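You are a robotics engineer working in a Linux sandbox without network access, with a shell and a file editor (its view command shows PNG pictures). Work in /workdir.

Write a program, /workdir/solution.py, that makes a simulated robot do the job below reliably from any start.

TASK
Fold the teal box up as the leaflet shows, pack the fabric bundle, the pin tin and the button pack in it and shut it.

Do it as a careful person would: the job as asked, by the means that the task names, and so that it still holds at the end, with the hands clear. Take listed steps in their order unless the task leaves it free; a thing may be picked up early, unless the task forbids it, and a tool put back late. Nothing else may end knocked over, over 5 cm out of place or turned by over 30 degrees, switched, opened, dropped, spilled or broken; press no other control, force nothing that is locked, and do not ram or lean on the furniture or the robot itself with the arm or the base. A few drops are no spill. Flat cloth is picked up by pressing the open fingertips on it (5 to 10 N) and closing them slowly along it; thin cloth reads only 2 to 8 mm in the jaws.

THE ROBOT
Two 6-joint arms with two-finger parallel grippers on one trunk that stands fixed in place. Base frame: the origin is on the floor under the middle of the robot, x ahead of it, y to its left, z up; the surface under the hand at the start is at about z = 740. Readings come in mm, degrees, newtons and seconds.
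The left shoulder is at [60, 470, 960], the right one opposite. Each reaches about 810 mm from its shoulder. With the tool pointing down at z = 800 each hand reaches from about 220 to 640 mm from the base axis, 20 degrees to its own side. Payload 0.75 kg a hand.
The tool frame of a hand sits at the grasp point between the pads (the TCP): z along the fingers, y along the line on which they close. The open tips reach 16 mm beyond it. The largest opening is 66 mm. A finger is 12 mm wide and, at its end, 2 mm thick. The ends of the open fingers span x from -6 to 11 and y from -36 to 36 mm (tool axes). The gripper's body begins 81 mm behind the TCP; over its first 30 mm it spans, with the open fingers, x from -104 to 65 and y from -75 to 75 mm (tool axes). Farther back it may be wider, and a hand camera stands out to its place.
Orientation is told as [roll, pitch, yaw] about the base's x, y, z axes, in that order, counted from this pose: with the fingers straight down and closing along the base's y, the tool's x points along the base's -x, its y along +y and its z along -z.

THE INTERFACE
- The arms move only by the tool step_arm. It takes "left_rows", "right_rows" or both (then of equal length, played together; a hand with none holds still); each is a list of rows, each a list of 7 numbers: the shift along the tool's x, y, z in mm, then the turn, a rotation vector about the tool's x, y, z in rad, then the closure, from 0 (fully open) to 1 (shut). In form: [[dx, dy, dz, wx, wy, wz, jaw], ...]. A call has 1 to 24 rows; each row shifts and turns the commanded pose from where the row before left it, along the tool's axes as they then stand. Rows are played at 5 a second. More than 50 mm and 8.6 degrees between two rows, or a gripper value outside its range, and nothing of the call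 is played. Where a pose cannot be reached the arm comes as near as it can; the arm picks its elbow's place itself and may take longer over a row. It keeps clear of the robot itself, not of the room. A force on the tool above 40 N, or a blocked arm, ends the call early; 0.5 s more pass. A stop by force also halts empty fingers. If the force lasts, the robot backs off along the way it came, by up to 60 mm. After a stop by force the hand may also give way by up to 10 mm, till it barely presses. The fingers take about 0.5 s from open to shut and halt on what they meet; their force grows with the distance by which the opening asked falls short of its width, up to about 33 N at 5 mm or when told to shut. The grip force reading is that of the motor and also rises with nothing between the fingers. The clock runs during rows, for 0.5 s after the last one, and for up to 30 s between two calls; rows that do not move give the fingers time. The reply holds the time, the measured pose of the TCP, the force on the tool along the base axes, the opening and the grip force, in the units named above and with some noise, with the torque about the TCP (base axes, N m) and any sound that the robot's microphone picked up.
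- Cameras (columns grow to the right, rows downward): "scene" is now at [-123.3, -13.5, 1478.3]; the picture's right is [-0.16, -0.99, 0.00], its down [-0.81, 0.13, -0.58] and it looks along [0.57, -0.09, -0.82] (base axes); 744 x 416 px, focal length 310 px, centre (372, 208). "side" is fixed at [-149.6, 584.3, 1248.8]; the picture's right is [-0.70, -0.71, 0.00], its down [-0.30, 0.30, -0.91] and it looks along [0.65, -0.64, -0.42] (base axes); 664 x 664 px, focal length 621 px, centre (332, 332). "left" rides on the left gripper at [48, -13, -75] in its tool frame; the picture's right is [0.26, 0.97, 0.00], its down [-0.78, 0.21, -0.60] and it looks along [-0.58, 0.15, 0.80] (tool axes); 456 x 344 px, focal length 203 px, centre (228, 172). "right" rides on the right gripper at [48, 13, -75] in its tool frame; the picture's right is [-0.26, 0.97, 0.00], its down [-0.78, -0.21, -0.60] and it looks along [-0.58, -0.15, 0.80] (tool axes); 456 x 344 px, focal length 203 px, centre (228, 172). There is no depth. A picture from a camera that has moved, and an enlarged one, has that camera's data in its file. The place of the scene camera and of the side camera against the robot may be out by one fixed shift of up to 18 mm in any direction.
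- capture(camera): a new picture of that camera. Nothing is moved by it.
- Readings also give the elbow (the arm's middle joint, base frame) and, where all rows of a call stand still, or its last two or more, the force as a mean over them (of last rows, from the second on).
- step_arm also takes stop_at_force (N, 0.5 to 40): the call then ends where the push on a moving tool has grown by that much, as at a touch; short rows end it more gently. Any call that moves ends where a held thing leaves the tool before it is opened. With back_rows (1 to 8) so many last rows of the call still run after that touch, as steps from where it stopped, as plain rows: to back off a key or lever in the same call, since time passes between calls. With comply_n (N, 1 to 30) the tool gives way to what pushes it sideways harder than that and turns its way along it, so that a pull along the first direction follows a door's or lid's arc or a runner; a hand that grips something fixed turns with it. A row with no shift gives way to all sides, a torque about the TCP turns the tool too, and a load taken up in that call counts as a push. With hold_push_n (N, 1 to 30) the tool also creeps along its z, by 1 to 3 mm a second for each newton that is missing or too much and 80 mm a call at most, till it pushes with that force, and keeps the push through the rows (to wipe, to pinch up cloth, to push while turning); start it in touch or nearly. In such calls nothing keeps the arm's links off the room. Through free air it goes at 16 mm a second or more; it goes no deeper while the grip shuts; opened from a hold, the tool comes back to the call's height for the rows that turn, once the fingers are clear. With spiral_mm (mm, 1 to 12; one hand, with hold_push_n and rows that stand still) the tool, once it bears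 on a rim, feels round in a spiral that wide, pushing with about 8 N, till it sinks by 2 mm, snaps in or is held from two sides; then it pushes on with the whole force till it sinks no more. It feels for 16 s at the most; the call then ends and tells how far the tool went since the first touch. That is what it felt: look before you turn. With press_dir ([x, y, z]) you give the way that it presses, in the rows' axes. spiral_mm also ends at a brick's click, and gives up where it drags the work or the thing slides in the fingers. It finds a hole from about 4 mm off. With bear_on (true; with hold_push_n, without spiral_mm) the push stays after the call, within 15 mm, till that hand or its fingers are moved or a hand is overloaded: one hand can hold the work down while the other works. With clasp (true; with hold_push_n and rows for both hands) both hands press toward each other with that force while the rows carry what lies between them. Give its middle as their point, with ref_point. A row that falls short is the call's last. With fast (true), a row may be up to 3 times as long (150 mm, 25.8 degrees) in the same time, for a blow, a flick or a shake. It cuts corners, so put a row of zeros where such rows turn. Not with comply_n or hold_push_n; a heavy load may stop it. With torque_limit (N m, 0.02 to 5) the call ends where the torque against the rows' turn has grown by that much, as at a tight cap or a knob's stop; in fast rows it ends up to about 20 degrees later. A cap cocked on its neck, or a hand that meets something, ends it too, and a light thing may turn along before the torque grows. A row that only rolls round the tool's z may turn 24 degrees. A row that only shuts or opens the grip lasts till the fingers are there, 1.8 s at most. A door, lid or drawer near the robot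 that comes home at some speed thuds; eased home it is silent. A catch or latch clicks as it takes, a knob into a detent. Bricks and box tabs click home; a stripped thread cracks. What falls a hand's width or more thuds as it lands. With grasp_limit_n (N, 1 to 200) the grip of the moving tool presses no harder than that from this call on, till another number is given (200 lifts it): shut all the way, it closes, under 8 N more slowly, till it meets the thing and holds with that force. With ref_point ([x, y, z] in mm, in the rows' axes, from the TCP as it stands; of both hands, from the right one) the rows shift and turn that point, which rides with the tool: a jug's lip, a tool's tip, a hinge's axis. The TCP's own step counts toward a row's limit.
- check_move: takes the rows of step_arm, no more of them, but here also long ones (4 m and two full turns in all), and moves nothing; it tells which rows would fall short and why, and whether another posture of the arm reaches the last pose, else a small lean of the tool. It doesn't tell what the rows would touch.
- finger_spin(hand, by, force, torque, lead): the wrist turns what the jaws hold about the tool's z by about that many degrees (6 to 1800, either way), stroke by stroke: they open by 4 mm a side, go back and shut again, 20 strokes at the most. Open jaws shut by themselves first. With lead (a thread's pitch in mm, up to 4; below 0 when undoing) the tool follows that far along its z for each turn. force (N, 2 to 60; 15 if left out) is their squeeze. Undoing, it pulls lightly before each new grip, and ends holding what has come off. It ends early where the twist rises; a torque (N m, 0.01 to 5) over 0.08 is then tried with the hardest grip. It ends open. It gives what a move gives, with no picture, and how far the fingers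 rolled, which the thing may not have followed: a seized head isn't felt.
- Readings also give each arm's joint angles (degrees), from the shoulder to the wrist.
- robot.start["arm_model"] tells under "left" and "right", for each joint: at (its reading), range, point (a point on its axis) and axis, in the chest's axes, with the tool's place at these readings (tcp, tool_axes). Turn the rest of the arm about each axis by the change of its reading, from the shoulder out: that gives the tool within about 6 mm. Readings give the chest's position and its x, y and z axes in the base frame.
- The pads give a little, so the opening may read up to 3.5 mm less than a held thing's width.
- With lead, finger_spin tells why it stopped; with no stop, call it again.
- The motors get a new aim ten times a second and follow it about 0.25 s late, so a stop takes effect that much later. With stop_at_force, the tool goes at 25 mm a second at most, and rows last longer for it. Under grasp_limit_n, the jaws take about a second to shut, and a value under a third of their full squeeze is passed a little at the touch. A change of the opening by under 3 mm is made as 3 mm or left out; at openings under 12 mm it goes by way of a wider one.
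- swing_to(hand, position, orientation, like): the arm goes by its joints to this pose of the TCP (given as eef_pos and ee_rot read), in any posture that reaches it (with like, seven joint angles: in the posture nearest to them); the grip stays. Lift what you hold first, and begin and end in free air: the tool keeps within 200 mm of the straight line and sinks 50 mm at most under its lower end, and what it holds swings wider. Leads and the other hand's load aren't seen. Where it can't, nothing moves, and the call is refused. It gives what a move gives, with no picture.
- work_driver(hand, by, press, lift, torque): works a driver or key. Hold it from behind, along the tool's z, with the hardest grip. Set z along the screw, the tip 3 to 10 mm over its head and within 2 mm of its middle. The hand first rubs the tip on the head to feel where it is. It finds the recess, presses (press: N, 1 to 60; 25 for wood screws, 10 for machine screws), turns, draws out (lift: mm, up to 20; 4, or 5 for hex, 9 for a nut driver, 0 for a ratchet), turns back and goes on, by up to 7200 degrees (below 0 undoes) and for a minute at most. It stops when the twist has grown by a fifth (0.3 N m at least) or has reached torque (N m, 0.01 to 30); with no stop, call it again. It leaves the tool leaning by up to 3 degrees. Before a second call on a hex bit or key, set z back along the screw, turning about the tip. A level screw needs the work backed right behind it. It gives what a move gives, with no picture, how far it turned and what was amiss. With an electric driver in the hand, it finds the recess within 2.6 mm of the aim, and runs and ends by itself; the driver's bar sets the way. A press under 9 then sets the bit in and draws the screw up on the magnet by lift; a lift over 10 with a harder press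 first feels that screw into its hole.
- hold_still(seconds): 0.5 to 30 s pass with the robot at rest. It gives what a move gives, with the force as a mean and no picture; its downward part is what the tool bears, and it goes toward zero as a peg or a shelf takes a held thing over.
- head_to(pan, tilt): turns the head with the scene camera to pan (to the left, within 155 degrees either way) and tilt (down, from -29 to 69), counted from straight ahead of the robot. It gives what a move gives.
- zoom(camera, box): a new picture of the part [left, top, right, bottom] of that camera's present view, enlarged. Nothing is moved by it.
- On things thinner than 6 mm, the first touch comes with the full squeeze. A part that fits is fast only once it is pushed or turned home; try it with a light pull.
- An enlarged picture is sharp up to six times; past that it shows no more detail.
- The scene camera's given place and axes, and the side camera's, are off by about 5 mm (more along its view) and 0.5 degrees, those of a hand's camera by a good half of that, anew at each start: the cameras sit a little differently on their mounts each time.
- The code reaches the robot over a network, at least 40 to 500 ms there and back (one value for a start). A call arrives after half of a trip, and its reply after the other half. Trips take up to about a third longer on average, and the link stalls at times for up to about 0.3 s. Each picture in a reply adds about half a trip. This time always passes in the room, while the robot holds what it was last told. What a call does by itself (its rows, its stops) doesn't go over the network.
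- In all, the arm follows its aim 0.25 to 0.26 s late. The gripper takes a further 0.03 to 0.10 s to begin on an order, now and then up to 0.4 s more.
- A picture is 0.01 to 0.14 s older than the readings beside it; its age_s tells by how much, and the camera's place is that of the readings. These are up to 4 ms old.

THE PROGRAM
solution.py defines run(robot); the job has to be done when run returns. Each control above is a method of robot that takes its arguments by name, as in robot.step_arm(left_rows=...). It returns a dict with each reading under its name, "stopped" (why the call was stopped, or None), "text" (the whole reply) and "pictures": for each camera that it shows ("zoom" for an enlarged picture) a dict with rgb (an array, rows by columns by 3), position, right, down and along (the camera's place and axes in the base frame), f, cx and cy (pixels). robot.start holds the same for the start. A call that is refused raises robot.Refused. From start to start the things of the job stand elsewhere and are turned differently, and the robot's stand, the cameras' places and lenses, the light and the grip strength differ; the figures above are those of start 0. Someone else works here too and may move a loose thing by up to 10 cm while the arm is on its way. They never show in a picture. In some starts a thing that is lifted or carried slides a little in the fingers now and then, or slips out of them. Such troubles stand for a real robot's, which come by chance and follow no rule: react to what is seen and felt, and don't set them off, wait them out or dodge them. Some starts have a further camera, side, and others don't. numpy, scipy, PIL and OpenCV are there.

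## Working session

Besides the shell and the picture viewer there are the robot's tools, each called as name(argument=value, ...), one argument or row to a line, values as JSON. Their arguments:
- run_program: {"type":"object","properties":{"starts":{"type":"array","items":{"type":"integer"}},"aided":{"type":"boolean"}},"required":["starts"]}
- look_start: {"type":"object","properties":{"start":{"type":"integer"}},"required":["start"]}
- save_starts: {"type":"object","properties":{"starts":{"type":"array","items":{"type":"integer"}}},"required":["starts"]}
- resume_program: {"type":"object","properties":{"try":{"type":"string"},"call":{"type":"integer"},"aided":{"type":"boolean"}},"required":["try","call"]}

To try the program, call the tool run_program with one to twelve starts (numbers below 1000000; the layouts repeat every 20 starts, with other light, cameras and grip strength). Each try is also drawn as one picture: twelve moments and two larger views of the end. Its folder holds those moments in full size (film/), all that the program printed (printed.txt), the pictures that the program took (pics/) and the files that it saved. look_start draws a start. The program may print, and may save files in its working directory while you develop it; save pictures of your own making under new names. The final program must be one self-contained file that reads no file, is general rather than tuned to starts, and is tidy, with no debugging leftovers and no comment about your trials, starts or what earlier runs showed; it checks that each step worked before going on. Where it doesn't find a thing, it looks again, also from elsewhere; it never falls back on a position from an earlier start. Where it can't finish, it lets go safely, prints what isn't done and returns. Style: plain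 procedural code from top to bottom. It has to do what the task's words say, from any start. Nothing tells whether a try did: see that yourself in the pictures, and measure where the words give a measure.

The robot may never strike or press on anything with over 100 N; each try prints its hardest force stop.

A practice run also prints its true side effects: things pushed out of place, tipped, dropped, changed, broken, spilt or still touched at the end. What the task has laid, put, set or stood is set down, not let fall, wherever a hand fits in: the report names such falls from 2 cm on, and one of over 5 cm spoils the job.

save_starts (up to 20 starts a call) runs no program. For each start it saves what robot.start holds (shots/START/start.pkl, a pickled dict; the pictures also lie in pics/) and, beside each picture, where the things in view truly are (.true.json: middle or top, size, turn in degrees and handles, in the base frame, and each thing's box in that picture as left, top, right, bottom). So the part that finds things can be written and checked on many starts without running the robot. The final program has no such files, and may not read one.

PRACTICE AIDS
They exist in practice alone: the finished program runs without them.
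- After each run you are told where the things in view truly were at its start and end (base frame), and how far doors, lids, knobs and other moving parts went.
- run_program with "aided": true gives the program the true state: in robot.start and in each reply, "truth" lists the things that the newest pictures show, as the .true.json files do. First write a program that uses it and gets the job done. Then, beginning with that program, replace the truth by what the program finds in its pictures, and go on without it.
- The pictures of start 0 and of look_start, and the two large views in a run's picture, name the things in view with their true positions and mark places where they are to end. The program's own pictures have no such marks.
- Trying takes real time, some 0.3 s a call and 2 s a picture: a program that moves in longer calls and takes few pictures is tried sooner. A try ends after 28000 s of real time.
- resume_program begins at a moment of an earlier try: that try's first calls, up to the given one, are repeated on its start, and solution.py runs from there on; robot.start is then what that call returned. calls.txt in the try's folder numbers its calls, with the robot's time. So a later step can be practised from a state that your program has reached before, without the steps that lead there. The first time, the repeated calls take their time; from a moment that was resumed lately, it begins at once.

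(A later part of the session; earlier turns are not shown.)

run_program(
  starts=[67,69,70,71,72,73,74,76,78,79],
  aided=true,
)

```text
start 67: the program ran to its end; ended at 1086 s after 600 calls; force stops 0; side effects: none; picture: runs/069_start67/film.png
truly, at the start (base frame, mm): teal box middle [336.0, -103.0, 741.0], turned -126.0 degrees; fabric bundle middle [247.0, 299.0, 749.0], turned 159.0 degrees; teal box inside top [337.0, -104.0, 743.0], turned -126.0 degrees; pin tin middle [349.0, 299.0, 749.0], turned 171.0 degrees; button pack middle [464.0, 263.0, 749.0], turned 75.0 degrees; teal box left side middle [399.0, -17.0, 741.0], turned to -0.0 degrees (shut 90.0, open 0.0); teal box left front ear middle [308.0, 50.0, 741.0], turned to -0.0 degrees (shut 90.0, open 0.0); teal box front wall middle [245.0, -37.0, 741.0], turned to -0.0 degrees (shut 90.0, open 0.0); teal box wall top middle [222.0, -20.0, 741.0], turned to -0.0 degrees (shut 90.0, open 0.0); teal box left back ear middle [489.0, -83.0, 741.0], turned to 0.0 degrees (shut 90.0, open 0.0); teal box back wall middle [426.0, -169.0, 741.0], turned to -0.0 degrees (shut 90.0, open 0.0); teal box inner wall middle [199.0, -3.0, 741.0], turned to -0.0 degrees (shut 90.0, open 0.0); teal box right side middle [272.0, -190.0, 741.0], turned to -0.0 degrees (shut 90.0, open 0.0); teal box right front ear middle [182.0, -123.0, 741.0], turned to -0.0 degrees (shut 90.0, open 0.0); teal box right back ear middle [362.0, -255.0, 741.0], turned to 0.0 degrees (shut 90.0, open 0.0); teal box lid middle [512.0, -233.0, 741.0], turned to 0.0 degrees (shut 90.0, open 0.0)
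truly, at the end (base frame, mm): teal box middle [399.0, 33.0, 741.0], turned -177.0 degrees; fabric bundle middle [399.0, 3.0, 752.0], turned 2.0 degrees; teal box inside top [400.0, 31.0, 743.0], turned -177.0 degrees; pin tin middle [424.0, 62.0, 752.0], turned 101.0 degrees; button pack middle [362.0, 61.0, 752.0], turned -178.0 degrees; folded yellow t-shirt middle [318.0, -653.0, 771.0], turned -89.0 degrees; folded yellow t-shirt middle [316.0, -650.0, 750.0], turned -91.0 degrees; teal box wall top middle [396.0, 117.0, 793.0], turned to 79.7 degrees (shut 90.0, open 0.0); teal box front wall middle [396.0, 120.0, 767.0], turned to 89.5 degrees (shut 90.0, open 0.0); teal box right front ear middle [343.0, 114.0, 767.0], turned to 89.6 degrees (shut 90.0, open 0.0); teal box inner wall middle [396.0, 113.0, 769.0], turned to 99.3 degrees (shut 90.0, open 0.0); teal box lid flap middle [396.0, 108.0, 774.0], turned to 88.0 degrees (shut 90.0, open 0.0); teal box left front ear middle [448.0, 119.0, 767.0], turned to 89.6 degrees (shut 90.0, open 0.0); thread cone middle [595.0, 615.0, 771.0], turned -90.0 degrees; teal box lid middle [400.0, 26.0, 794.0], turned to 91.6 degrees (shut 90.0, open 0.0); teal box right lid wing middle [324.0, 26.0, 774.0], turned to 94.0 degrees (shut 90.0, open 0.0)
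truly, parts that move: teal box left side turns from 90 (shut) to 0 (open) degrees: -0 at the start, -0 to 137.4 on the way, 88.7 at the end; teal box left front ear turns from 90 (shut) to 0 (open) degrees: -0 at the start, -5.9 to 141.9 on the way, 89.6 at the end; teal box front wall turns from 90 (shut) to 0 (open) degrees: -0 at the start, -0 to 90.6 on the way, 89.5 at the end; teal box wall top turns from 90 (shut) to 0 (open) degrees: -0 at the start, -0.1 to 96 on the way, 79.7 at the end; teal box left back ear turns from 90 (shut) to 0 (open) degrees: 0 at the start, -5.9 to 145.6 on the way, 89.4 at the end; teal box back wall turns from 90 (shut) to 0 (open) degrees: -0 at the start, -2 to 90.5 on the way, 87.5 at the end; teal box inner wall turns from 90 (shut) to 0 (open) degrees: -0 at the start, -0 to 109.8 on the way, 99.3 at the end; teal box right side turns from 90 (shut) to 0 (open) degrees: -0 at the start, -0 to 144.4 on the way, 88.7 at the end
end 600 box [399, 33, 741] y-177 t0 RFE=90 LFE=90 FW=90 WT=80 IW=99 L=92 LF=88 RW=94

start 69: the program ran to its end; ended at 1168 s after 707 calls; force stops 0; side effects: none; picture: runs/069_start69/film.png
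truly, at the start (base frame, mm): teal box middle [395.0, -74.0, 741.0], turned -144.0 degrees; fabric bundle middle [379.0, 308.0, 749.0], turned 80.0 degrees; teal box inside top [396.0, -75.0, 743.0], turned -144.0 degrees; pin tin middle [261.0, 245.0, 749.0], turned 22.0 degrees; button pack middle [676.0, 257.0, 749.0], turned 98.0 degrees; teal box right front ear middle [243.0, -45.0, 741.0], turned to -0.0 degrees (shut 90.0, open 0.0); teal box front wall middle [330.0, 17.0, 741.0], turned to -0.0 degrees (shut 90.0, open 0.0); teal box right side middle [308.0, -136.0, 741.0], turned to -0.0 degrees (shut 90.0, open 0.0); teal box wall top middle [313.0, 41.0, 741.0], turned to -0.0 degrees (shut 90.0, open 0.0); teal box inner wall middle [296.0, 64.0, 741.0], turned to -0.0 degrees (shut 90.0, open 0.0); teal box left front ear middle [416.0, 80.0, 741.0], turned to -0.0 degrees (shut 90.0, open 0.0); teal box right back ear middle [374.0, -227.0, 741.0], turned to 0.0 degrees (shut 90.0, open 0.0); teal box left side middle [482.0, -11.0, 741.0], turned to -0.0 degrees (shut 90.0, open 0.0); teal box back wall middle [461.0, -165.0, 741.0], turned to -0.0 degrees (shut 90.0, open 0.0); teal box left back ear middle [548.0, -102.0, 741.0], turned to 0.0 degrees (shut 90.0, open 0.0)
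truly, at the end (base frame, mm): teal box middle [403.0, 37.0, 741.0], turned -178.0 degrees; fabric bundle middle [405.0, 5.0, 752.0], turned -178.0 degrees; teal box inside top [403.0, 35.0, 743.0], turned -178.0 degrees; pin tin middle [428.0, 64.0, 752.0], turned -22.0 degrees; button pack middle [372.0, 65.0, 752.0], turned -179.0 degrees; folded yellow t-shirt middle [418.0, -703.0, 771.0], turned -89.0 degrees; folded yellow t-shirt middle [416.0, -700.0, 750.0], turned -91.0 degrees; teal box wall top middle [401.0, 120.0, 793.0], turned to 81.8 degrees (shut 90.0, open 0.0); teal box front wall middle [401.0, 123.0, 767.0], turned to 89.5 degrees (shut 90.0, open 0.0); teal box right front ear middle [348.0, 118.0, 767.0], turned to 89.6 degrees (shut 90.0, open 0.0); teal box inner wall middle [401.0, 116.0, 768.0], turned to 97.3 degrees (shut 90.0, open 0.0); teal box lid flap middle [401.0, 112.0, 773.0], turned to 87.6 degrees (shut 90.0, open 0.0); teal box left front ear middle [453.0, 122.0, 767.0], turned to 89.6 degrees (shut 90.0, open 0.0); teal box lid middle [404.0, 29.0, 793.0], turned to 92.1 degrees (shut 90.0, open 0.0); thread cone middle [695.0, 565.0, 771.0], turned -90.0 degrees; teal box right lid wing middle [327.0, 31.0, 773.0], turned to 92.8 degrees (shut 90.0, open 0.0)
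truly, parts that move: teal box right front ear turns from 90 (shut) to 0 (open) degrees: -0 at the start, -18.9 to 145.3 on the way, 89.6 at the end; teal box front wall turns from 90 (shut) to 0 (open) degrees: -0 at the start, -0 to 90.7 on the way, 89.5 at the end; teal box right side turns from 90 (shut) to 0 (open) degrees: -0 at the start, -0 to 142.9 on the way, 88.9 at the end; teal box wall top turns from 90 (shut) to 0 (open) degrees: -0 at the start, -0.2 to 95.2 on the way, 81.8 at the end; teal box inner wall turns from 90 (shut) to 0 (open) degrees: -0 at the start, -0 to 109.3 on the way, 97.3 at the end; teal box left front ear turns from 90 (shut) to 0 (open) degrees: -0 at the start, -5.5 to 146.9 on the way, 89.6 at the end; teal box right back ear turns from 90 (shut) to 0 (open) degrees: 0 at the start, -18.9 to 144.1 on the way, 89.4 at the end; teal box left side turns from 90 (shut) to 0 (open) degrees: -0 at the start, -0 to 137.2 on the way, 88.8 at the end
A step failed and is taken up again: the pin tin is no longer under the fingers
A step failed and is taken up again: the button pack is no longer under the fingers
end 707 box [403, 37, 741] y-178 t0 RFE=90 LFE=90 FW=90 WT=82 IW=97 L=92 LF=88 RW=93

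start 70: the program ran to its end; ended at 35 s after 23 calls; force stops 0; side effects: none; picture: runs/069_start70/film.png
truly, at the start (base frame, mm): teal box middle [433.0, -26.0, 741.0], turned 162.0 degrees; fabric bundle middle [372.0, 343.0, 749.0], turned 19.0 degrees; teal box inside top [433.0, -28.0, 743.0], turned 162.0 degrees; pin tin middle [413.0, 245.0, 749.0], turned 135.0 degrees; button pack middle [573.0, 306.0, 749.0], turned -93.0 degrees; teal box right back ear middle [298.0, -100.0, 741.0], turned to 0.0 degrees (shut 90.0, open 0.0); teal box right side middle [331.0, 6.0, 741.0], turned to -0.0 degrees (shut 90.0, open 0.0); teal box back wall middle [400.0, -133.0, 741.0], turned to -0.0 degrees (shut 90.0, open 0.0); teal box right lid wing middle [274.0, -209.0, 741.0], turned to 0.0 degrees (shut 90.0, open 0.0); teal box right front ear middle [365.0, 114.0, 741.0], turned to -0.0 degrees (shut 90.0, open 0.0); teal box inner wall middle [485.0, 136.0, 741.0], turned to -0.0 degrees (shut 90.0, open 0.0); teal box lid middle [367.0, -235.0, 741.0], turned to 0.0 degrees (shut 90.0, open 0.0); teal box front wall middle [467.0, 81.0, 741.0], turned to -0.0 degrees (shut 90.0, open 0.0); teal box wall top middle [476.0, 109.0, 741.0], turned to -0.0 degrees (shut 90.0, open 0.0); teal box left back ear middle [502.0, -165.0, 741.0], turned to 0.0 degrees (shut 90.0, open 0.0); teal box left side middle [536.0, -58.0, 741.0], turned to -0.0 degrees (shut 90.0, open 0.0)
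truly, at the end (base frame, mm): teal box middle [417.0, -17.0, 742.0], turned -173.0 degrees; fabric bundle middle [372.0, 343.0, 749.0], turned 19.0 degrees; teal box inside top [417.0, -19.0, 743.0], turned -173.0 degrees; pin tin middle [413.0, 245.0, 749.0], turned 135.0 degrees; button pack middle [573.0, 306.0, 749.0], turned -93.0 degrees; folded yellow t-shirt middle [468.0, -653.0, 771.0], turned -89.0 degrees; folded yellow t-shirt middle [466.0, -650.0, 750.0], turned -91.0 degrees; teal box lid flap middle [457.0, -336.0, 742.0], turned to 0.0 degrees (shut 90.0, open 0.0); teal box right lid wing middle [349.0, -250.0, 742.0], turned to 0.1 degrees (shut 90.0, open 0.0); teal box lid middle [444.0, -235.0, 741.0], turned to 0.0 degrees (shut 90.0, open 0.0); teal box inner wall middle [396.0, 151.0, 742.0], turned to -0.0 degrees (shut 90.0, open 0.0)
truly, parts that move: teal box right back ear turns from 90 (shut) to 0 (open) degrees: 0 at the start, 0 to 0 on the way, 0 at the end; teal box right side turns from 90 (shut) to 0 (open) degrees: -0 at the start, -0 to -0 on the way, -0 at the end; teal box back wall turns from 90 (shut) to 0 (open) degrees: -0 at the start, -0 to -0 on the way, -0 at the end; teal box right lid wing turns from 90 (shut) to 0 (open) degrees: 0 at the start, 0 to 0.1 on the way, 0.1 at the end; teal box right front ear turns from 90 (shut) to 0 (open) degrees: -0 at the start, -0 to -0 on the way, 0 at the end; teal box inner wall turns from 90 (shut) to 0 (open) degrees: -0 at the start, -0 to -0 on the way, -0 at the end; teal box lid turns from 90 (shut) to 0 (open) degrees: 0 at the start, 0 to 0 on the way, 0 at the end; teal box front wall turns from 90 (shut) to 0 (open) degrees: -0 at the start, -0 to -0 on the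 way, -0 at the end
FAILED 23 Trouble("the flat box isn't to be seen") ['calibrate:643', 'bring_to_spot:629', 'look_for_blank:567']
end 23

start 71: the program ran to its end; ended at 1032 s after 616 calls; force stops 0; side effects: none; picture: runs/069_start71/film.png
truly, at the start (base frame, mm): teal box middle [427.0, -24.0, 741.0], turned -169.0 degrees; fabric bundle middle [235.0, 382.0, 749.0], turned 132.0 degrees; teal box inside top [428.0, -25.0, 743.0], turned -169.0 degrees; pin tin middle [441.0, 397.0, 749.0], turned -34.0 degrees; button pack middle [334.0, 428.0, 749.0], turned -90.0 degrees; teal box right front ear middle [301.0, 67.0, 741.0], turned to -0.0 degrees (shut 90.0, open 0.0); teal box right side middle [322.0, -44.0, 741.0], turned to -0.0 degrees (shut 90.0, open 0.0); teal box front wall middle [406.0, 87.0, 741.0], turned to -0.0 degrees (shut 90.0, open 0.0); teal box wall top middle [401.0, 115.0, 741.0], turned to -0.0 degrees (shut 90.0, open 0.0); teal box inner wall middle [395.0, 143.0, 741.0], turned to -0.0 degrees (shut 90.0, open 0.0); teal box right back ear middle [343.0, -154.0, 741.0], turned to 0.0 degrees (shut 90.0, open 0.0); teal box back wall middle [449.0, -134.0, 741.0], turned to -0.0 degrees (shut 90.0, open 0.0); teal box left front ear middle [511.0, 107.0, 741.0], turned to -0.0 degrees (shut 90.0, open 0.0); teal box left side middle [533.0, -3.0, 741.0], turned to -0.0 degrees (shut 90.0, open 0.0); teal box right lid wing middle [374.0, -260.0, 741.0], turned to 0.0 degrees (shut 90.0, open 0.0); teal box left back ear middle [554.0, -113.0, 741.0], turned to 0.0 degrees (shut 90.0, open 0.0)
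truly, at the end (base frame, mm): teal box middle [402.0, 34.0, 741.0], turned -177.0 degrees; fabric bundle middle [403.0, 3.0, 752.0], turned -177.0 degrees; teal box inside top [402.0, 32.0, 743.0], turned -177.0 degrees; pin tin middle [425.0, 65.0, 752.0], turned -99.0 degrees; button pack middle [366.0, 62.0, 752.0], turned 3.0 degrees; folded yellow t-shirt middle [368.0, -603.0, 771.0], turned -89.0 degrees; folded yellow t-shirt middle [366.0, -600.0, 750.0], turned -91.0 degrees; teal box wall top middle [397.0, 117.0, 793.0], turned to 86.7 degrees (shut 90.0, open 0.0); teal box front wall middle [397.0, 121.0, 767.0], turned to 89.4 degrees (shut 90.0, open 0.0); teal box right front ear middle [345.0, 115.0, 767.0], turned to 89.6 degrees (shut 90.0, open 0.0); teal box inner wall middle [398.0, 114.0, 768.0], turned to 92.5 degrees (shut 90.0, open 0.0); teal box left front ear middle [450.0, 120.0, 767.0], turned to 89.6 degrees (shut 90.0, open 0.0); teal box lid flap middle [398.0, 110.0, 765.0], turned to 88.3 degrees (shut 90.0, open 0.0); teal box lid middle [402.0, 29.0, 789.0], turned to 91.9 degrees (shut 90.0, open 0.0); teal box right lid wing middle [326.0, 28.0, 769.0], turned to 91.8 degrees (shut 90.0, open 0.0); teal box right side middle [320.0, 30.0, 767.0], turned to 89.4 degrees (shut 90.0, open 0.0)
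truly, parts that move: teal box right front ear turns from 90 (shut) to 0 (open) degrees: -0 at the start, -17.4 to 145.9 on the way, 89.6 at the end; teal box right side turns from 90 (shut) to 0 (open) degrees: -0 at the start, -0 to 142.4 on the way, 89.4 at the end; teal box front wall turns from 90 (shut) to 0 (open) degrees: -0 at the start, -0 to 90.6 on the way, 89.4 at the end; teal box wall top turns from 90 (shut) to 0 (open) degrees: -0 at the start, -0.1 to 96.2 on the way, 86.7 at the end; teal box inner wall turns from 90 (shut) to 0 (open) degrees: -0 at the start, -0 to 107.7 on the way, 92.5 at the end; teal box right back ear turns from 90 (shut) to 0 (open) degrees: 0 at the start, -17.4 to 143.1 on the way, 89.8 at the end; teal box back wall turns from 90 (shut) to 0 (open) degrees: -0 at the start, -2.2 to 90.5 on the way, 90.3 at the end; teal box left front ear turns from 90 (shut) to 0 (open) degrees: -0 at the start, -0.4 to 140.3 on the way, 89.6 at the end
end 616 box [402, 34, 741] y-177 t0 RS=89 RFE=90 LFE=90 FW=89 WT=87 IW=92 L=92 LF=88 RW=92

start 72: the program ran to its end; ended at 1138 s after 571 calls; force stops 0; side effects: none; picture: runs/069_start72/film.png
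truly, at the start (base frame, mm): teal box middle [497.0, -67.0, 741.0], turned -157.0 degrees; fabric bundle middle [342.0, 267.0, 749.0], turned -103.0 degrees; teal box inside top [497.0, -69.0, 743.0], turned -157.0 degrees; pin tin middle [607.0, 272.0, 749.0], turned -60.0 degrees; button pack middle [503.0, 304.0, 749.0], turned 103.0 degrees; teal box inner wall middle [429.0, 88.0, 741.0], turned to -0.0 degrees (shut 90.0, open 0.0); teal box wall top middle [441.0, 62.0, 741.0], turned to -0.0 degrees (shut 90.0, open 0.0); teal box front wall middle [452.0, 36.0, 741.0], turned to -0.0 degrees (shut 90.0, open 0.0); teal box right front ear middle [354.0, -6.0, 741.0], turned to -0.0 degrees (shut 90.0, open 0.0); teal box right side middle [398.0, -110.0, 741.0], turned to -0.0 degrees (shut 90.0, open 0.0); teal box left front ear middle [550.0, 78.0, 741.0], turned to -0.0 degrees (shut 90.0, open 0.0); teal box right back ear middle [443.0, -212.0, 741.0], turned to 0.0 degrees (shut 90.0, open 0.0); teal box left side middle [595.0, -25.0, 741.0], turned to -0.0 degrees (shut 90.0, open 0.0); teal box back wall middle [541.0, -170.0, 741.0], turned to -0.0 degrees (shut 90.0, open 0.0)
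truly, at the end (base frame, mm): teal box middle [402.0, 30.0, 741.0], turned -177.0 degrees; fabric bundle middle [404.0, -2.0, 752.0], turned 5.0 degrees; teal box inside top [402.0, 29.0, 743.0], turned -177.0 degrees; pin tin middle [426.0, 58.0, 752.0], turned 16.0 degrees; button pack middle [368.0, 57.0, 752.0], turned -177.0 degrees; folded yellow t-shirt middle [468.0, -653.0, 771.0], turned -89.0 degrees; folded yellow t-shirt middle [466.0, -650.0, 750.0], turned -91.0 degrees; teal box wall top middle [398.0, 114.0, 793.0], turned to 80.7 degrees (shut 90.0, open 0.0); teal box front wall middle [398.0, 117.0, 767.0], turned to 89.5 degrees (shut 90.0, open 0.0); teal box right front ear middle [346.0, 111.0, 767.0], turned to 89.6 degrees (shut 90.0, open 0.0); teal box inner wall middle [398.0, 110.0, 768.0], turned to 98.4 degrees (shut 90.0, open 0.0); teal box lid flap middle [398.0, 106.0, 774.0], turned to 87.8 degrees (shut 90.0, open 0.0); teal box left front ear middle [450.0, 116.0, 767.0], turned to 89.6 degrees (shut 90.0, open 0.0); teal box lid middle [403.0, 23.0, 794.0], turned to 91.8 degrees (shut 90.0, open 0.0); teal box right lid wing middle [327.0, 23.0, 774.0], turned to 93.1 degrees (shut 90.0, open 0.0); teal box right side middle [321.0, 27.0, 767.0], turned to 89.5 degrees (shut 90.0, open 0.0)
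truly, parts that move: teal box inner wall turns from 90 (shut) to 0 (open) degrees: -0 at the start, -0 to 108.8 on the way, 98.4 at the end; teal box wall top turns from 90 (shut) to 0 (open) degrees: -0 at the start, -0.1 to 95.1 on the way, 80.7 at the end; teal box front wall turns from 90 (shut) to 0 (open) degrees: -0 at the start, -0 to 90.6 on the way, 89.5 at the end; teal box right front ear turns from 90 (shut) to 0 (open) degrees: -0 at the start, -11.7 to 147.5 on the way, 89.6 at the end; teal box right side turns from 90 (shut) to 0 (open) degrees: -0 at the start, -0 to 140.2 on the way, 89.5 at the end; teal box left front ear turns from 90 (shut) to 0 (open) degrees: -0 at the start, -2.4 to 145.6 on the way, 89.6 at the end; teal box right back ear turns from 90 (shut) to 0 (open) degrees: 0 at the start, -11.7 to 142 on the way, 89.4 at the end; teal box left side turns from 90 (shut) to 0 (open) degrees: -0 at the start, -0 to 135.6 on the way, 88.7 at the end
end 571 box [402, 30, 741] y-177 t0 RS=90 RFE=90 LFE=90 FW=90 WT=81 IW=98 L=92 LF=88 RW=93

start 73: the program ran to its end; ended at 1040 s after 611 calls; force stops 0; side effects: none; picture: runs/069_start73/film.png
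truly, at the start (base frame, mm): teal box middle [395.0, -23.0, 741.0], turned 175.0 degrees; fabric bundle middle [391.0, 321.0, 749.0], turned -92.0 degrees; teal box inside top [394.0, -25.0, 743.0], turned 175.0 degrees; pin tin middle [488.0, 309.0, 749.0], turned 62.0 degrees; button pack middle [312.0, 246.0, 749.0], turned 36.0 degrees; teal box right side middle [288.0, -13.0, 741.0], turned to -0.0 degrees (shut 90.0, open 0.0); teal box back wall middle [385.0, -135.0, 741.0], turned to -0.0 degrees (shut 90.0, open 0.0); teal box right back ear middle [278.0, -125.0, 741.0], turned to 0.0 degrees (shut 90.0, open 0.0); teal box front wall middle [405.0, 89.0, 741.0], turned to -0.0 degrees (shut 90.0, open 0.0); teal box left side middle [501.0, -32.0, 741.0], turned to -0.0 degrees (shut 90.0, open 0.0); teal box right front ear middle [298.0, 99.0, 741.0], turned to -0.0 degrees (shut 90.0, open 0.0); teal box wall top middle [407.0, 118.0, 741.0], turned to -0.0 degrees (shut 90.0, open 0.0); teal box left back ear middle [491.0, -144.0, 741.0], turned to 0.0 degrees (shut 90.0, open 0.0); teal box inner wall middle [410.0, 146.0, 741.0], turned to -0.0 degrees (shut 90.0, open 0.0); teal box left front ear middle [511.0, 80.0, 741.0], turned to -0.0 degrees (shut 90.0, open 0.0); teal box lid middle [375.0, -241.0, 741.0], turned to 0.0 degrees (shut 90.0, open 0.0)
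truly, at the end (base frame, mm): teal box middle [397.0, 39.0, 741.0], turned -173.0 degrees; fabric bundle middle [403.0, 9.0, 752.0], turned 7.0 degrees; teal box inside top [398.0, 37.0, 743.0], turned -173.0 degrees; pin tin middle [418.0, 70.0, 752.0], turned -30.0 degrees; button pack middle [359.0, 64.0, 752.0], turned 7.0 degrees; folded yellow t-shirt middle [368.0, -653.0, 771.0], turned -89.0 degrees; folded yellow t-shirt middle [366.0, -650.0, 750.0], turned -91.0 degrees; teal box wall top middle [388.0, 122.0, 793.0], turned to 84.0 degrees (shut 90.0, open 0.0); teal box front wall middle [387.0, 125.0, 767.0], turned to 89.5 degrees (shut 90.0, open 0.0); teal box left front ear middle [440.0, 128.0, 767.0], turned to 89.6 degrees (shut 90.0, open 0.0); teal box inner wall middle [388.0, 118.0, 768.0], turned to 95.2 degrees (shut 90.0, open 0.0); teal box lid flap middle [389.0, 114.0, 773.0], turned to 87.8 degrees (shut 90.0, open 0.0); teal box right front ear middle [336.0, 116.0, 767.0], turned to 89.6 degrees (shut 90.0, open 0.0); thread cone middle [645.0, 615.0, 771.0], turned -90.0 degrees; teal box lid middle [398.0, 32.0, 793.0], turned to 91.8 degrees (shut 90.0, open 0.0); teal box left lid wing middle [474.0, 44.0, 774.0], turned to 91.2 degrees (shut 90.0, open 0.0)
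truly, parts that move: teal box right side turns from 90 (shut) to 0 (open) degrees: -0 at the start, -0 to 143.1 on the way, 88.9 at the end; teal box back wall turns from 90 (shut) to 0 (open) degrees: -0 at the start, -2 to 90.5 on the way, 87.5 at the end; teal box right back ear turns from 90 (shut) to 0 (open) degrees: 0 at the start, -19.3 to 142.5 on the way, 89.4 at the end; teal box front wall turns from 90 (shut) to 0 (open) degrees: -0 at the start, -0 to 90.6 on the way, 89.5 at the end; teal box left side turns from 90 (shut) to 0 (open) degrees: -0 at the start, -0 to 132.7 on the way, 88.9 at the end; teal box right front ear turns from 90 (shut) to 0 (open) degrees: -0 at the start, -19.3 to 143.7 on the way, 89.6 at the end; teal box wall top turns from 90 (shut) to 0 (open) degrees: -0 at the start, -0.1 to 96.5 on the way, 84 at the end; teal box left back ear turns from 90 (shut) to 0 (open) degrees: 0 at the start, 0 to 140.6 on the way, 89.4 at the end
A step failed and is taken up again: the pin tin is no longer under the fingers
end 611 box [397, 39, 741] y-173 t0 RFE=90 LFE=90 FW=90 WT=84 IW=95 L=92 LF=88 LW=91

start 74: the program ran to its end; ended at 1112 s after 616 calls; force stops 0; side effects: none; picture: runs/069_start74/film.png
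truly, at the start (base frame, mm): teal box middle [391.0, -64.0, 741.0], turned -154.0 degrees; fabric bundle middle [299.0, 333.0, 749.0], turned 40.0 degrees; teal box inside top [392.0, -66.0, 743.0], turned -154.0 degrees; pin tin middle [445.0, 225.0, 749.0], turned 39.0 degrees; button pack middle [551.0, 261.0, 749.0], turned -17.0 degrees; teal box left front ear middle [438.0, 84.0, 741.0], turned to -0.0 degrees (shut 90.0, open 0.0); teal box inner wall middle [317.0, 89.0, 741.0], turned to -0.0 degrees (shut 90.0, open 0.0); teal box right front ear middle [245.0, -10.0, 741.0], turned to -0.0 degrees (shut 90.0, open 0.0); teal box wall top middle [329.0, 63.0, 741.0], turned to -0.0 degrees (shut 90.0, open 0.0); teal box right side middle [294.0, -111.0, 741.0], turned to -0.0 degrees (shut 90.0, open 0.0); teal box front wall middle [342.0, 37.0, 741.0], turned to -0.0 degrees (shut 90.0, open 0.0); teal box right back ear middle [343.0, -211.0, 741.0], turned to 0.0 degrees (shut 90.0, open 0.0); teal box back wall middle [440.0, -165.0, 741.0], turned to -0.0 degrees (shut 90.0, open 0.0); teal box left side middle [487.0, -17.0, 741.0], turned to -0.0 degrees (shut 90.0, open 0.0); teal box left back ear middle [536.0, -118.0, 741.0], turned to 0.0 degrees (shut 90.0, open 0.0); teal box right lid wing middle [401.0, -307.0, 741.0], turned to 0.0 degrees (shut 90.0, open 0.0)
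truly, at the end (base frame, mm): teal box middle [401.0, 32.0, 741.0], turned -178.0 degrees; fabric bundle middle [399.0, 1.0, 752.0], turned -177.0 degrees; teal box inside top [401.0, 30.0, 743.0], turned -178.0 degrees; pin tin middle [422.0, 64.0, 752.0], turned -27.0 degrees; button pack middle [361.0, 59.0, 752.0], turned 3.0 degrees; folded yellow t-shirt middle [368.0, -653.0, 771.0], turned -89.0 degrees; folded yellow t-shirt middle [366.0, -650.0, 750.0], turned -91.0 degrees; teal box wall top middle [397.0, 115.0, 793.0], turned to 80.3 degrees (shut 90.0, open 0.0); teal box front wall middle [397.0, 118.0, 767.0], turned to 89.5 degrees (shut 90.0, open 0.0); teal box right front ear middle [345.0, 113.0, 767.0], turned to 89.6 degrees (shut 90.0, open 0.0); teal box inner wall middle [397.0, 111.0, 768.0], turned to 98.8 degrees (shut 90.0, open 0.0); teal box lid flap middle [398.0, 107.0, 774.0], turned to 88.0 degrees (shut 90.0, open 0.0); teal box left front ear middle [450.0, 117.0, 767.0], turned to 89.6 degrees (shut 90.0, open 0.0); thread cone middle [645.0, 615.0, 771.0], turned -90.0 degrees; teal box lid middle [401.0, 24.0, 794.0], turned to 91.5 degrees (shut 90.0, open 0.0); teal box right lid wing middle [325.0, 25.0, 774.0], turned to 92.1 degrees (shut 90.0, open 0.0)
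truly, parts that move: teal box left front ear turns from 90 (shut) to 0 (open) degrees: -0 at the start, -1 to 145.8 on the way, 89.6 at the end; teal box inner wall turns from 90 (shut) to 0 (open) degrees: -0 at the start, -0 to 108 on the way, 98.8 at the end; teal box right front ear turns from 90 (shut) to 0 (open) degrees: -0 at the start, -20.3 to 144.4 on the way, 89.6 at the end; teal box wall top turns from 90 (shut) to 0 (open) degrees: -0 at the start, -0.1 to 93.9 on the way, 80.3 at the end; teal box right side turns from 90 (shut) to 0 (open) degrees: -0 at the start, -0 to 143.5 on the way, 88.8 at the end; teal box front wall turns from 90 (shut) to 0 (open) degrees: -0 at the start, -0 to 90.6 on the way, 89.5 at the end; teal box right back ear turns from 90 (shut) to 0 (open) degrees: 0 at the start, -20.3 to 143.1 on the way, 89.4 at the end; teal box back wall turns from 90 (shut) to 0 (open) degrees: -0 at the start, -2.1 to 90.5 on the way, 87.5 at the end
A step failed and is taken up again: the fabric bundle is no longer under the fingers
end 616 box [401, 32, 741] y-178 t0 RFE=90 LFE=90 FW=90 WT=80 IW=99 L=92 LF=88 RW=92

start 76: the program ran to its end; ended at 1160 s after 623 calls; force stops 0; side effects: none; picture: runs/069_start76/film.png
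truly, at the start (base frame, mm): teal box middle [452.0, -23.0, 741.0], turned -169.0 degrees; fabric bundle middle [384.0, 347.0, 749.0], turned -28.0 degrees; teal box inside top [453.0, -25.0, 743.0], turned -169.0 degrees; pin tin middle [494.0, 360.0, 749.0], turned 163.0 degrees; button pack middle [549.0, 270.0, 749.0], turned -158.0 degrees; teal box right side middle [347.0, -43.0, 741.0], turned to -0.0 degrees (shut 90.0, open 0.0); teal box right front ear middle [326.0, 68.0, 741.0], turned to -0.0 degrees (shut 90.0, open 0.0); teal box right back ear middle [368.0, -153.0, 741.0], turned to 0.0 degrees (shut 90.0, open 0.0); teal box front wall middle [431.0, 87.0, 741.0], turned to -0.0 degrees (shut 90.0, open 0.0); teal box inner wall middle [421.0, 144.0, 741.0], turned to -0.0 degrees (shut 90.0, open 0.0); teal box wall top middle [426.0, 116.0, 741.0], turned to -0.0 degrees (shut 90.0, open 0.0); teal box back wall middle [473.0, -133.0, 741.0], turned to -0.0 degrees (shut 90.0, open 0.0); teal box right lid wing middle [399.0, -260.0, 741.0], turned to 0.0 degrees (shut 90.0, open 0.0); teal box left side middle [557.0, -3.0, 741.0], turned to -0.0 degrees (shut 90.0, open 0.0); teal box left front ear middle [536.0, 108.0, 741.0], turned to -0.0 degrees (shut 90.0, open 0.0); teal box lid middle [493.0, -238.0, 741.0], turned to 0.0 degrees (shut 90.0, open 0.0)
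truly, at the end (base frame, mm): teal box middle [399.0, 34.0, 741.0], turned -176.0 degrees; fabric bundle middle [399.0, 3.0, 752.0], turned 5.0 degrees; teal box inside top [399.0, 33.0, 743.0], turned -176.0 degrees; pin tin middle [424.0, 63.0, 752.0], turned 106.0 degrees; button pack middle [366.0, 63.0, 752.0], turned -175.0 degrees; folded yellow t-shirt middle [468.0, -653.0, 771.0], turned -89.0 degrees; folded yellow t-shirt middle [466.0, -650.0, 750.0], turned -91.0 degrees; teal box wall top middle [393.0, 118.0, 793.0], turned to 83.3 degrees (shut 90.0, open 0.0); teal box front wall middle [393.0, 121.0, 767.0], turned to 89.5 degrees (shut 90.0, open 0.0); teal box lid flap middle [394.0, 109.0, 776.0], turned to 88.5 degrees (shut 90.0, open 0.0); teal box inner wall middle [394.0, 114.0, 768.0], turned to 95.9 degrees (shut 90.0, open 0.0); teal box right front ear middle [341.0, 114.0, 767.0], turned to 89.6 degrees (shut 90.0, open 0.0); teal box left front ear middle [446.0, 121.0, 767.0], turned to 89.6 degrees (shut 90.0, open 0.0); teal box lid middle [400.0, 27.0, 795.0], turned to 90.9 degrees (shut 90.0, open 0.0); teal box right lid wing middle [323.0, 26.0, 775.0], turned to 92.4 degrees (shut 90.0, open 0.0); teal box left lid wing middle [476.0, 36.0, 775.0], turned to 91.2 degrees (shut 90.0, open 0.0)
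truly, parts that move: teal box right side turns from 90 (shut) to 0 (open) degrees: -0 at the start, -0.1 to 142.5 on the way, 88.9 at the end; teal box right front ear turns from 90 (shut) to 0 (open) degrees: -0 at the start, -17.7 to 147.4 on the way, 89.6 at the end; teal box right back ear turns from 90 (shut) to 0 (open) degrees: 0 at the start, -17.7 to 144.3 on the way, 89.4 at the end; teal box front wall turns from 90 (shut) to 0 (open) degrees: -0 at the start, -0 to 90.6 on the way, 89.5 at the end; teal box inner wall turns from 90 (shut) to 0 (open) degrees: -0 at the start, -0 to 107.6 on the way, 95.9 at the end; teal box wall top turns from 90 (shut) to 0 (open) degrees: -0 at the start, -0.1 to 96.2 on the way, 83.3 at the end; teal box back wall turns from 90 (shut) to 0 (open) degrees: -0 at the start, -2 to 90.5 on the way, 87.4 at the end; teal box right lid wing turns from 90 (shut) to 0 (open) degrees: 0 at the start, 0 to 157.7 on the way, 92.4 at the end
end 623 box [399, 34, 741] y-176 t0 RFE=90 LFE=90 FW=90 WT=83 IW=96 L=91 LF=88 RW=92 LW=91

start 78: the program ran to its end; ended at 1109 s after 640 calls; force stops 0; side effects: none; picture: runs/069_start78/film.png
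truly, at the start (base frame, mm): teal box middle [409.0, -43.0, 741.0], turned -152.0 degrees; fabric bundle middle [307.0, 315.0, 749.0], turned 22.0 degrees; teal box inside top [410.0, -44.0, 743.0], turned -152.0 degrees; pin tin middle [412.0, 303.0, 749.0], turned 44.0 degrees; button pack middle [636.0, 315.0, 749.0], turned -13.0 degrees; teal box right front ear middle [262.0, 6.0, 741.0], turned to -0.0 degrees (shut 90.0, open 0.0); teal box right side middle [314.0, -93.0, 741.0], turned to -0.0 degrees (shut 90.0, open 0.0); teal box front wall middle [356.0, 56.0, 741.0], turned to -0.0 degrees (shut 90.0, open 0.0); teal box wall top middle [343.0, 82.0, 741.0], turned to -0.0 degrees (shut 90.0, open 0.0); teal box inner wall middle [330.0, 107.0, 741.0], turned to -0.0 degrees (shut 90.0, open 0.0); teal box right back ear middle [367.0, -192.0, 741.0], turned to 0.0 degrees (shut 90.0, open 0.0); teal box left front ear middle [451.0, 107.0, 741.0], turned to -0.0 degrees (shut 90.0, open 0.0); teal box back wall middle [462.0, -142.0, 741.0], turned to -0.0 degrees (shut 90.0, open 0.0); teal box left side middle [504.0, 7.0, 741.0], turned to -0.0 degrees (shut 90.0, open 0.0); teal box left back ear middle [556.0, -92.0, 741.0], turned to 0.0 degrees (shut 90.0, open 0.0); teal box right lid wing middle [428.0, -285.0, 741.0], turned to 0.0 degrees (shut 90.0, open 0.0)
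truly, at the end (base frame, mm): teal box middle [398.0, 41.0, 741.0], turned -177.0 degrees; fabric bundle middle [397.0, 12.0, 752.0], turned 4.0 degrees; teal box inside top [398.0, 40.0, 743.0], turned -177.0 degrees; pin tin middle [420.0, 69.0, 752.0], turned -6.0 degrees; button pack middle [359.0, 66.0, 752.0], turned 4.0 degrees; folded yellow t-shirt middle [418.0, -653.0, 771.0], turned -89.0 degrees; folded yellow t-shirt middle [416.0, -650.0, 750.0], turned -91.0 degrees; teal box wall top middle [393.0, 125.0, 793.0], turned to 80.7 degrees (shut 90.0, open 0.0); teal box front wall middle [393.0, 128.0, 767.0], turned to 89.5 degrees (shut 90.0, open 0.0); teal box lid flap middle [394.0, 116.0, 775.0], turned to 88.2 degrees (shut 90.0, open 0.0); teal box inner wall middle [393.0, 121.0, 768.0], turned to 98.4 degrees (shut 90.0, open 0.0); teal box right front ear middle [341.0, 122.0, 767.0], turned to 89.6 degrees (shut 90.0, open 0.0); teal box left front ear middle [445.0, 128.0, 767.0], turned to 89.6 degrees (shut 90.0, open 0.0); teal box lid middle [398.0, 34.0, 794.0], turned to 91.3 degrees (shut 90.0, open 0.0); teal box right lid wing middle [322.0, 34.0, 775.0], turned to 91.5 degrees (shut 90.0, open 0.0); teal box right side middle [316.0, 37.0, 767.0], turned to 89.6 degrees (shut 90.0, open 0.0)
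truly, parts that move: teal box right front ear turns from 90 (shut) to 0 (open) degrees: -0 at the start, -18.9 to 145.2 on the way, 89.6 at the end; teal box right side turns from 90 (shut) to 0 (open) degrees: -0 at the start, -0 to 143 on the way, 89.6 at the end; teal box front wall turns from 90 (shut) to 0 (open) degrees: -0 at the start, -0 to 90.7 on the way, 89.5 at the end; teal box wall top turns from 90 (shut) to 0 (open) degrees: -0 at the start, -0.1 to 96 on the way, 80.7 at the end; teal box inner wall turns from 90 (shut) to 0 (open) degrees: -0 at the start, -0 to 109.4 on the way, 98.4 at the end; teal box right back ear turns from 90 (shut) to 0 (open) degrees: 0 at the start, -18.9 to 141.9 on the way, 89.4 at the end; teal box left front ear turns from 90 (shut) to 0 (open) degrees: -0 at the start, -1.8 to 142.7 on the way, 89.6 at the end; teal box back wall turns from 90 (shut) to 0 (open) degrees: -0 at the start, -2.6 to 90.5 on the way, 87.1 at the end
end 640 box [398, 41, 741] y-177 t0 RS=90 RFE=90 LFE=90 FW=90 WT=81 IW=98 L=91 LF=88 RW=92

start 79: the program ran to its end; ended at 987 s after 562 calls; force stops 0; side effects: none; picture: runs/069_start79/film.png
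truly, at the start (base frame, mm): teal box middle [471.0, -49.0, 741.0], turned -168.0 degrees; fabric bundle middle [379.0, 243.0, 749.0], turned 108.0 degrees; teal box inside top [471.0, -50.0, 743.0], turned -168.0 degrees; pin tin middle [542.0, 271.0, 749.0], turned -101.0 degrees; button pack middle [432.0, 360.0, 749.0], turned -66.0 degrees; teal box right side middle [366.0, -71.0, 741.0], turned to -0.0 degrees (shut 90.0, open 0.0); teal box right front ear middle [343.0, 39.0, 741.0], turned to -0.0 degrees (shut 90.0, open 0.0); teal box right back ear middle [389.0, -180.0, 741.0], turned to 0.0 degrees (shut 90.0, open 0.0); teal box front wall middle [448.0, 61.0, 741.0], turned to -0.0 degrees (shut 90.0, open 0.0); teal box wall top middle [442.0, 89.0, 741.0], turned to -0.0 degrees (shut 90.0, open 0.0); teal box back wall middle [494.0, -159.0, 741.0], turned to -0.0 degrees (shut 90.0, open 0.0); teal box inner wall middle [436.0, 117.0, 741.0], turned to -0.0 degrees (shut 90.0, open 0.0); teal box left side middle [576.0, -27.0, 741.0], turned to -0.0 degrees (shut 90.0, open 0.0); teal box left front ear middle [552.0, 84.0, 741.0], turned to -0.0 degrees (shut 90.0, open 0.0); teal box right lid wing middle [422.0, -286.0, 741.0], turned to 0.0 degrees (shut 90.0, open 0.0); teal box left back ear middle [599.0, -136.0, 741.0], turned to 0.0 degrees (shut 90.0, open 0.0)
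truly, at the end (base frame, mm): teal box middle [400.0, 33.0, 741.0], turned -176.0 degrees; fabric bundle middle [402.0, -3.0, 752.0], turned -176.0 degrees; teal box inside top [400.0, 31.0, 743.0], turned -176.0 degrees; pin tin middle [423.0, 61.0, 752.0], turned -155.0 degrees; button pack middle [364.0, 58.0, 752.0], turned 4.0 degrees; folded yellow t-shirt middle [418.0, -653.0, 771.0], turned -89.0 degrees; folded yellow t-shirt middle [416.0, -650.0, 750.0], turned -91.0 degrees; teal box wall top middle [393.0, 116.0, 793.0], turned to 79.8 degrees (shut 90.0, open 0.0); teal box front wall middle [393.0, 119.0, 767.0], turned to 89.5 degrees (shut 90.0, open 0.0); teal box inner wall middle [394.0, 112.0, 769.0], turned to 99.3 degrees (shut 90.0, open 0.0); teal box right front ear middle [341.0, 112.0, 767.0], turned to 89.6 degrees (shut 90.0, open 0.0); teal box lid flap middle [394.0, 108.0, 773.0], turned to 87.7 degrees (shut 90.0, open 0.0); teal box left front ear middle [446.0, 120.0, 767.0], turned to 89.6 degrees (shut 90.0, open 0.0); teal box lid middle [400.0, 25.0, 793.0], turned to 92.0 degrees (shut 90.0, open 0.0); teal box right lid wing middle [325.0, 23.0, 774.0], turned to 95.4 degrees (shut 90.0, open 0.0); teal box right side middle [318.0, 27.0, 767.0], turned to 89.5 degrees (shut 90.0, open 0.0)
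truly, parts that move: teal box right side turns from 90 (shut) to 0 (open) degrees: -0 at the start, -0 to 140.6 on the way, 89.5 at the end; teal box right front ear turns from 90 (shut) to 0 (open) degrees: -0 at the start, -12.4 to 139.3 on the way, 89.6 at the end; teal box right back ear turns from 90 (shut) to 0 (open) degrees: 0 at the start, -12.4 to 139.1 on the way, 89.4 at the end; teal box front wall turns from 90 (shut) to 0 (open) degrees: -0 at the start, -0 to 90.7 on the way, 89.5 at the end; teal box wall top turns from 90 (shut) to 0 (open) degrees: -0 at the start, -0.1 to 91.9 on the way, 79.8 at the end; teal box back wall turns from 90 (shut) to 0 (open) degrees: -0 at the start, -2.1 to 90.5 on the way, 87.5 at the end; teal box inner wall turns from 90 (shut) to 0 (open) degrees: -0 at the start, -0 to 110 on the way, 99.3 at the end; teal box left side turns from 90 (shut) to 0 (open) degrees: -0 at the start, -0 to 135.8 on the way, 88.6 at the end
end 562 box [400, 33, 741] y-176 t0 RS=90 RFE=90 LFE=90 FW=90 WT=80 IW=99 L=92 LF=88 RW=95
```

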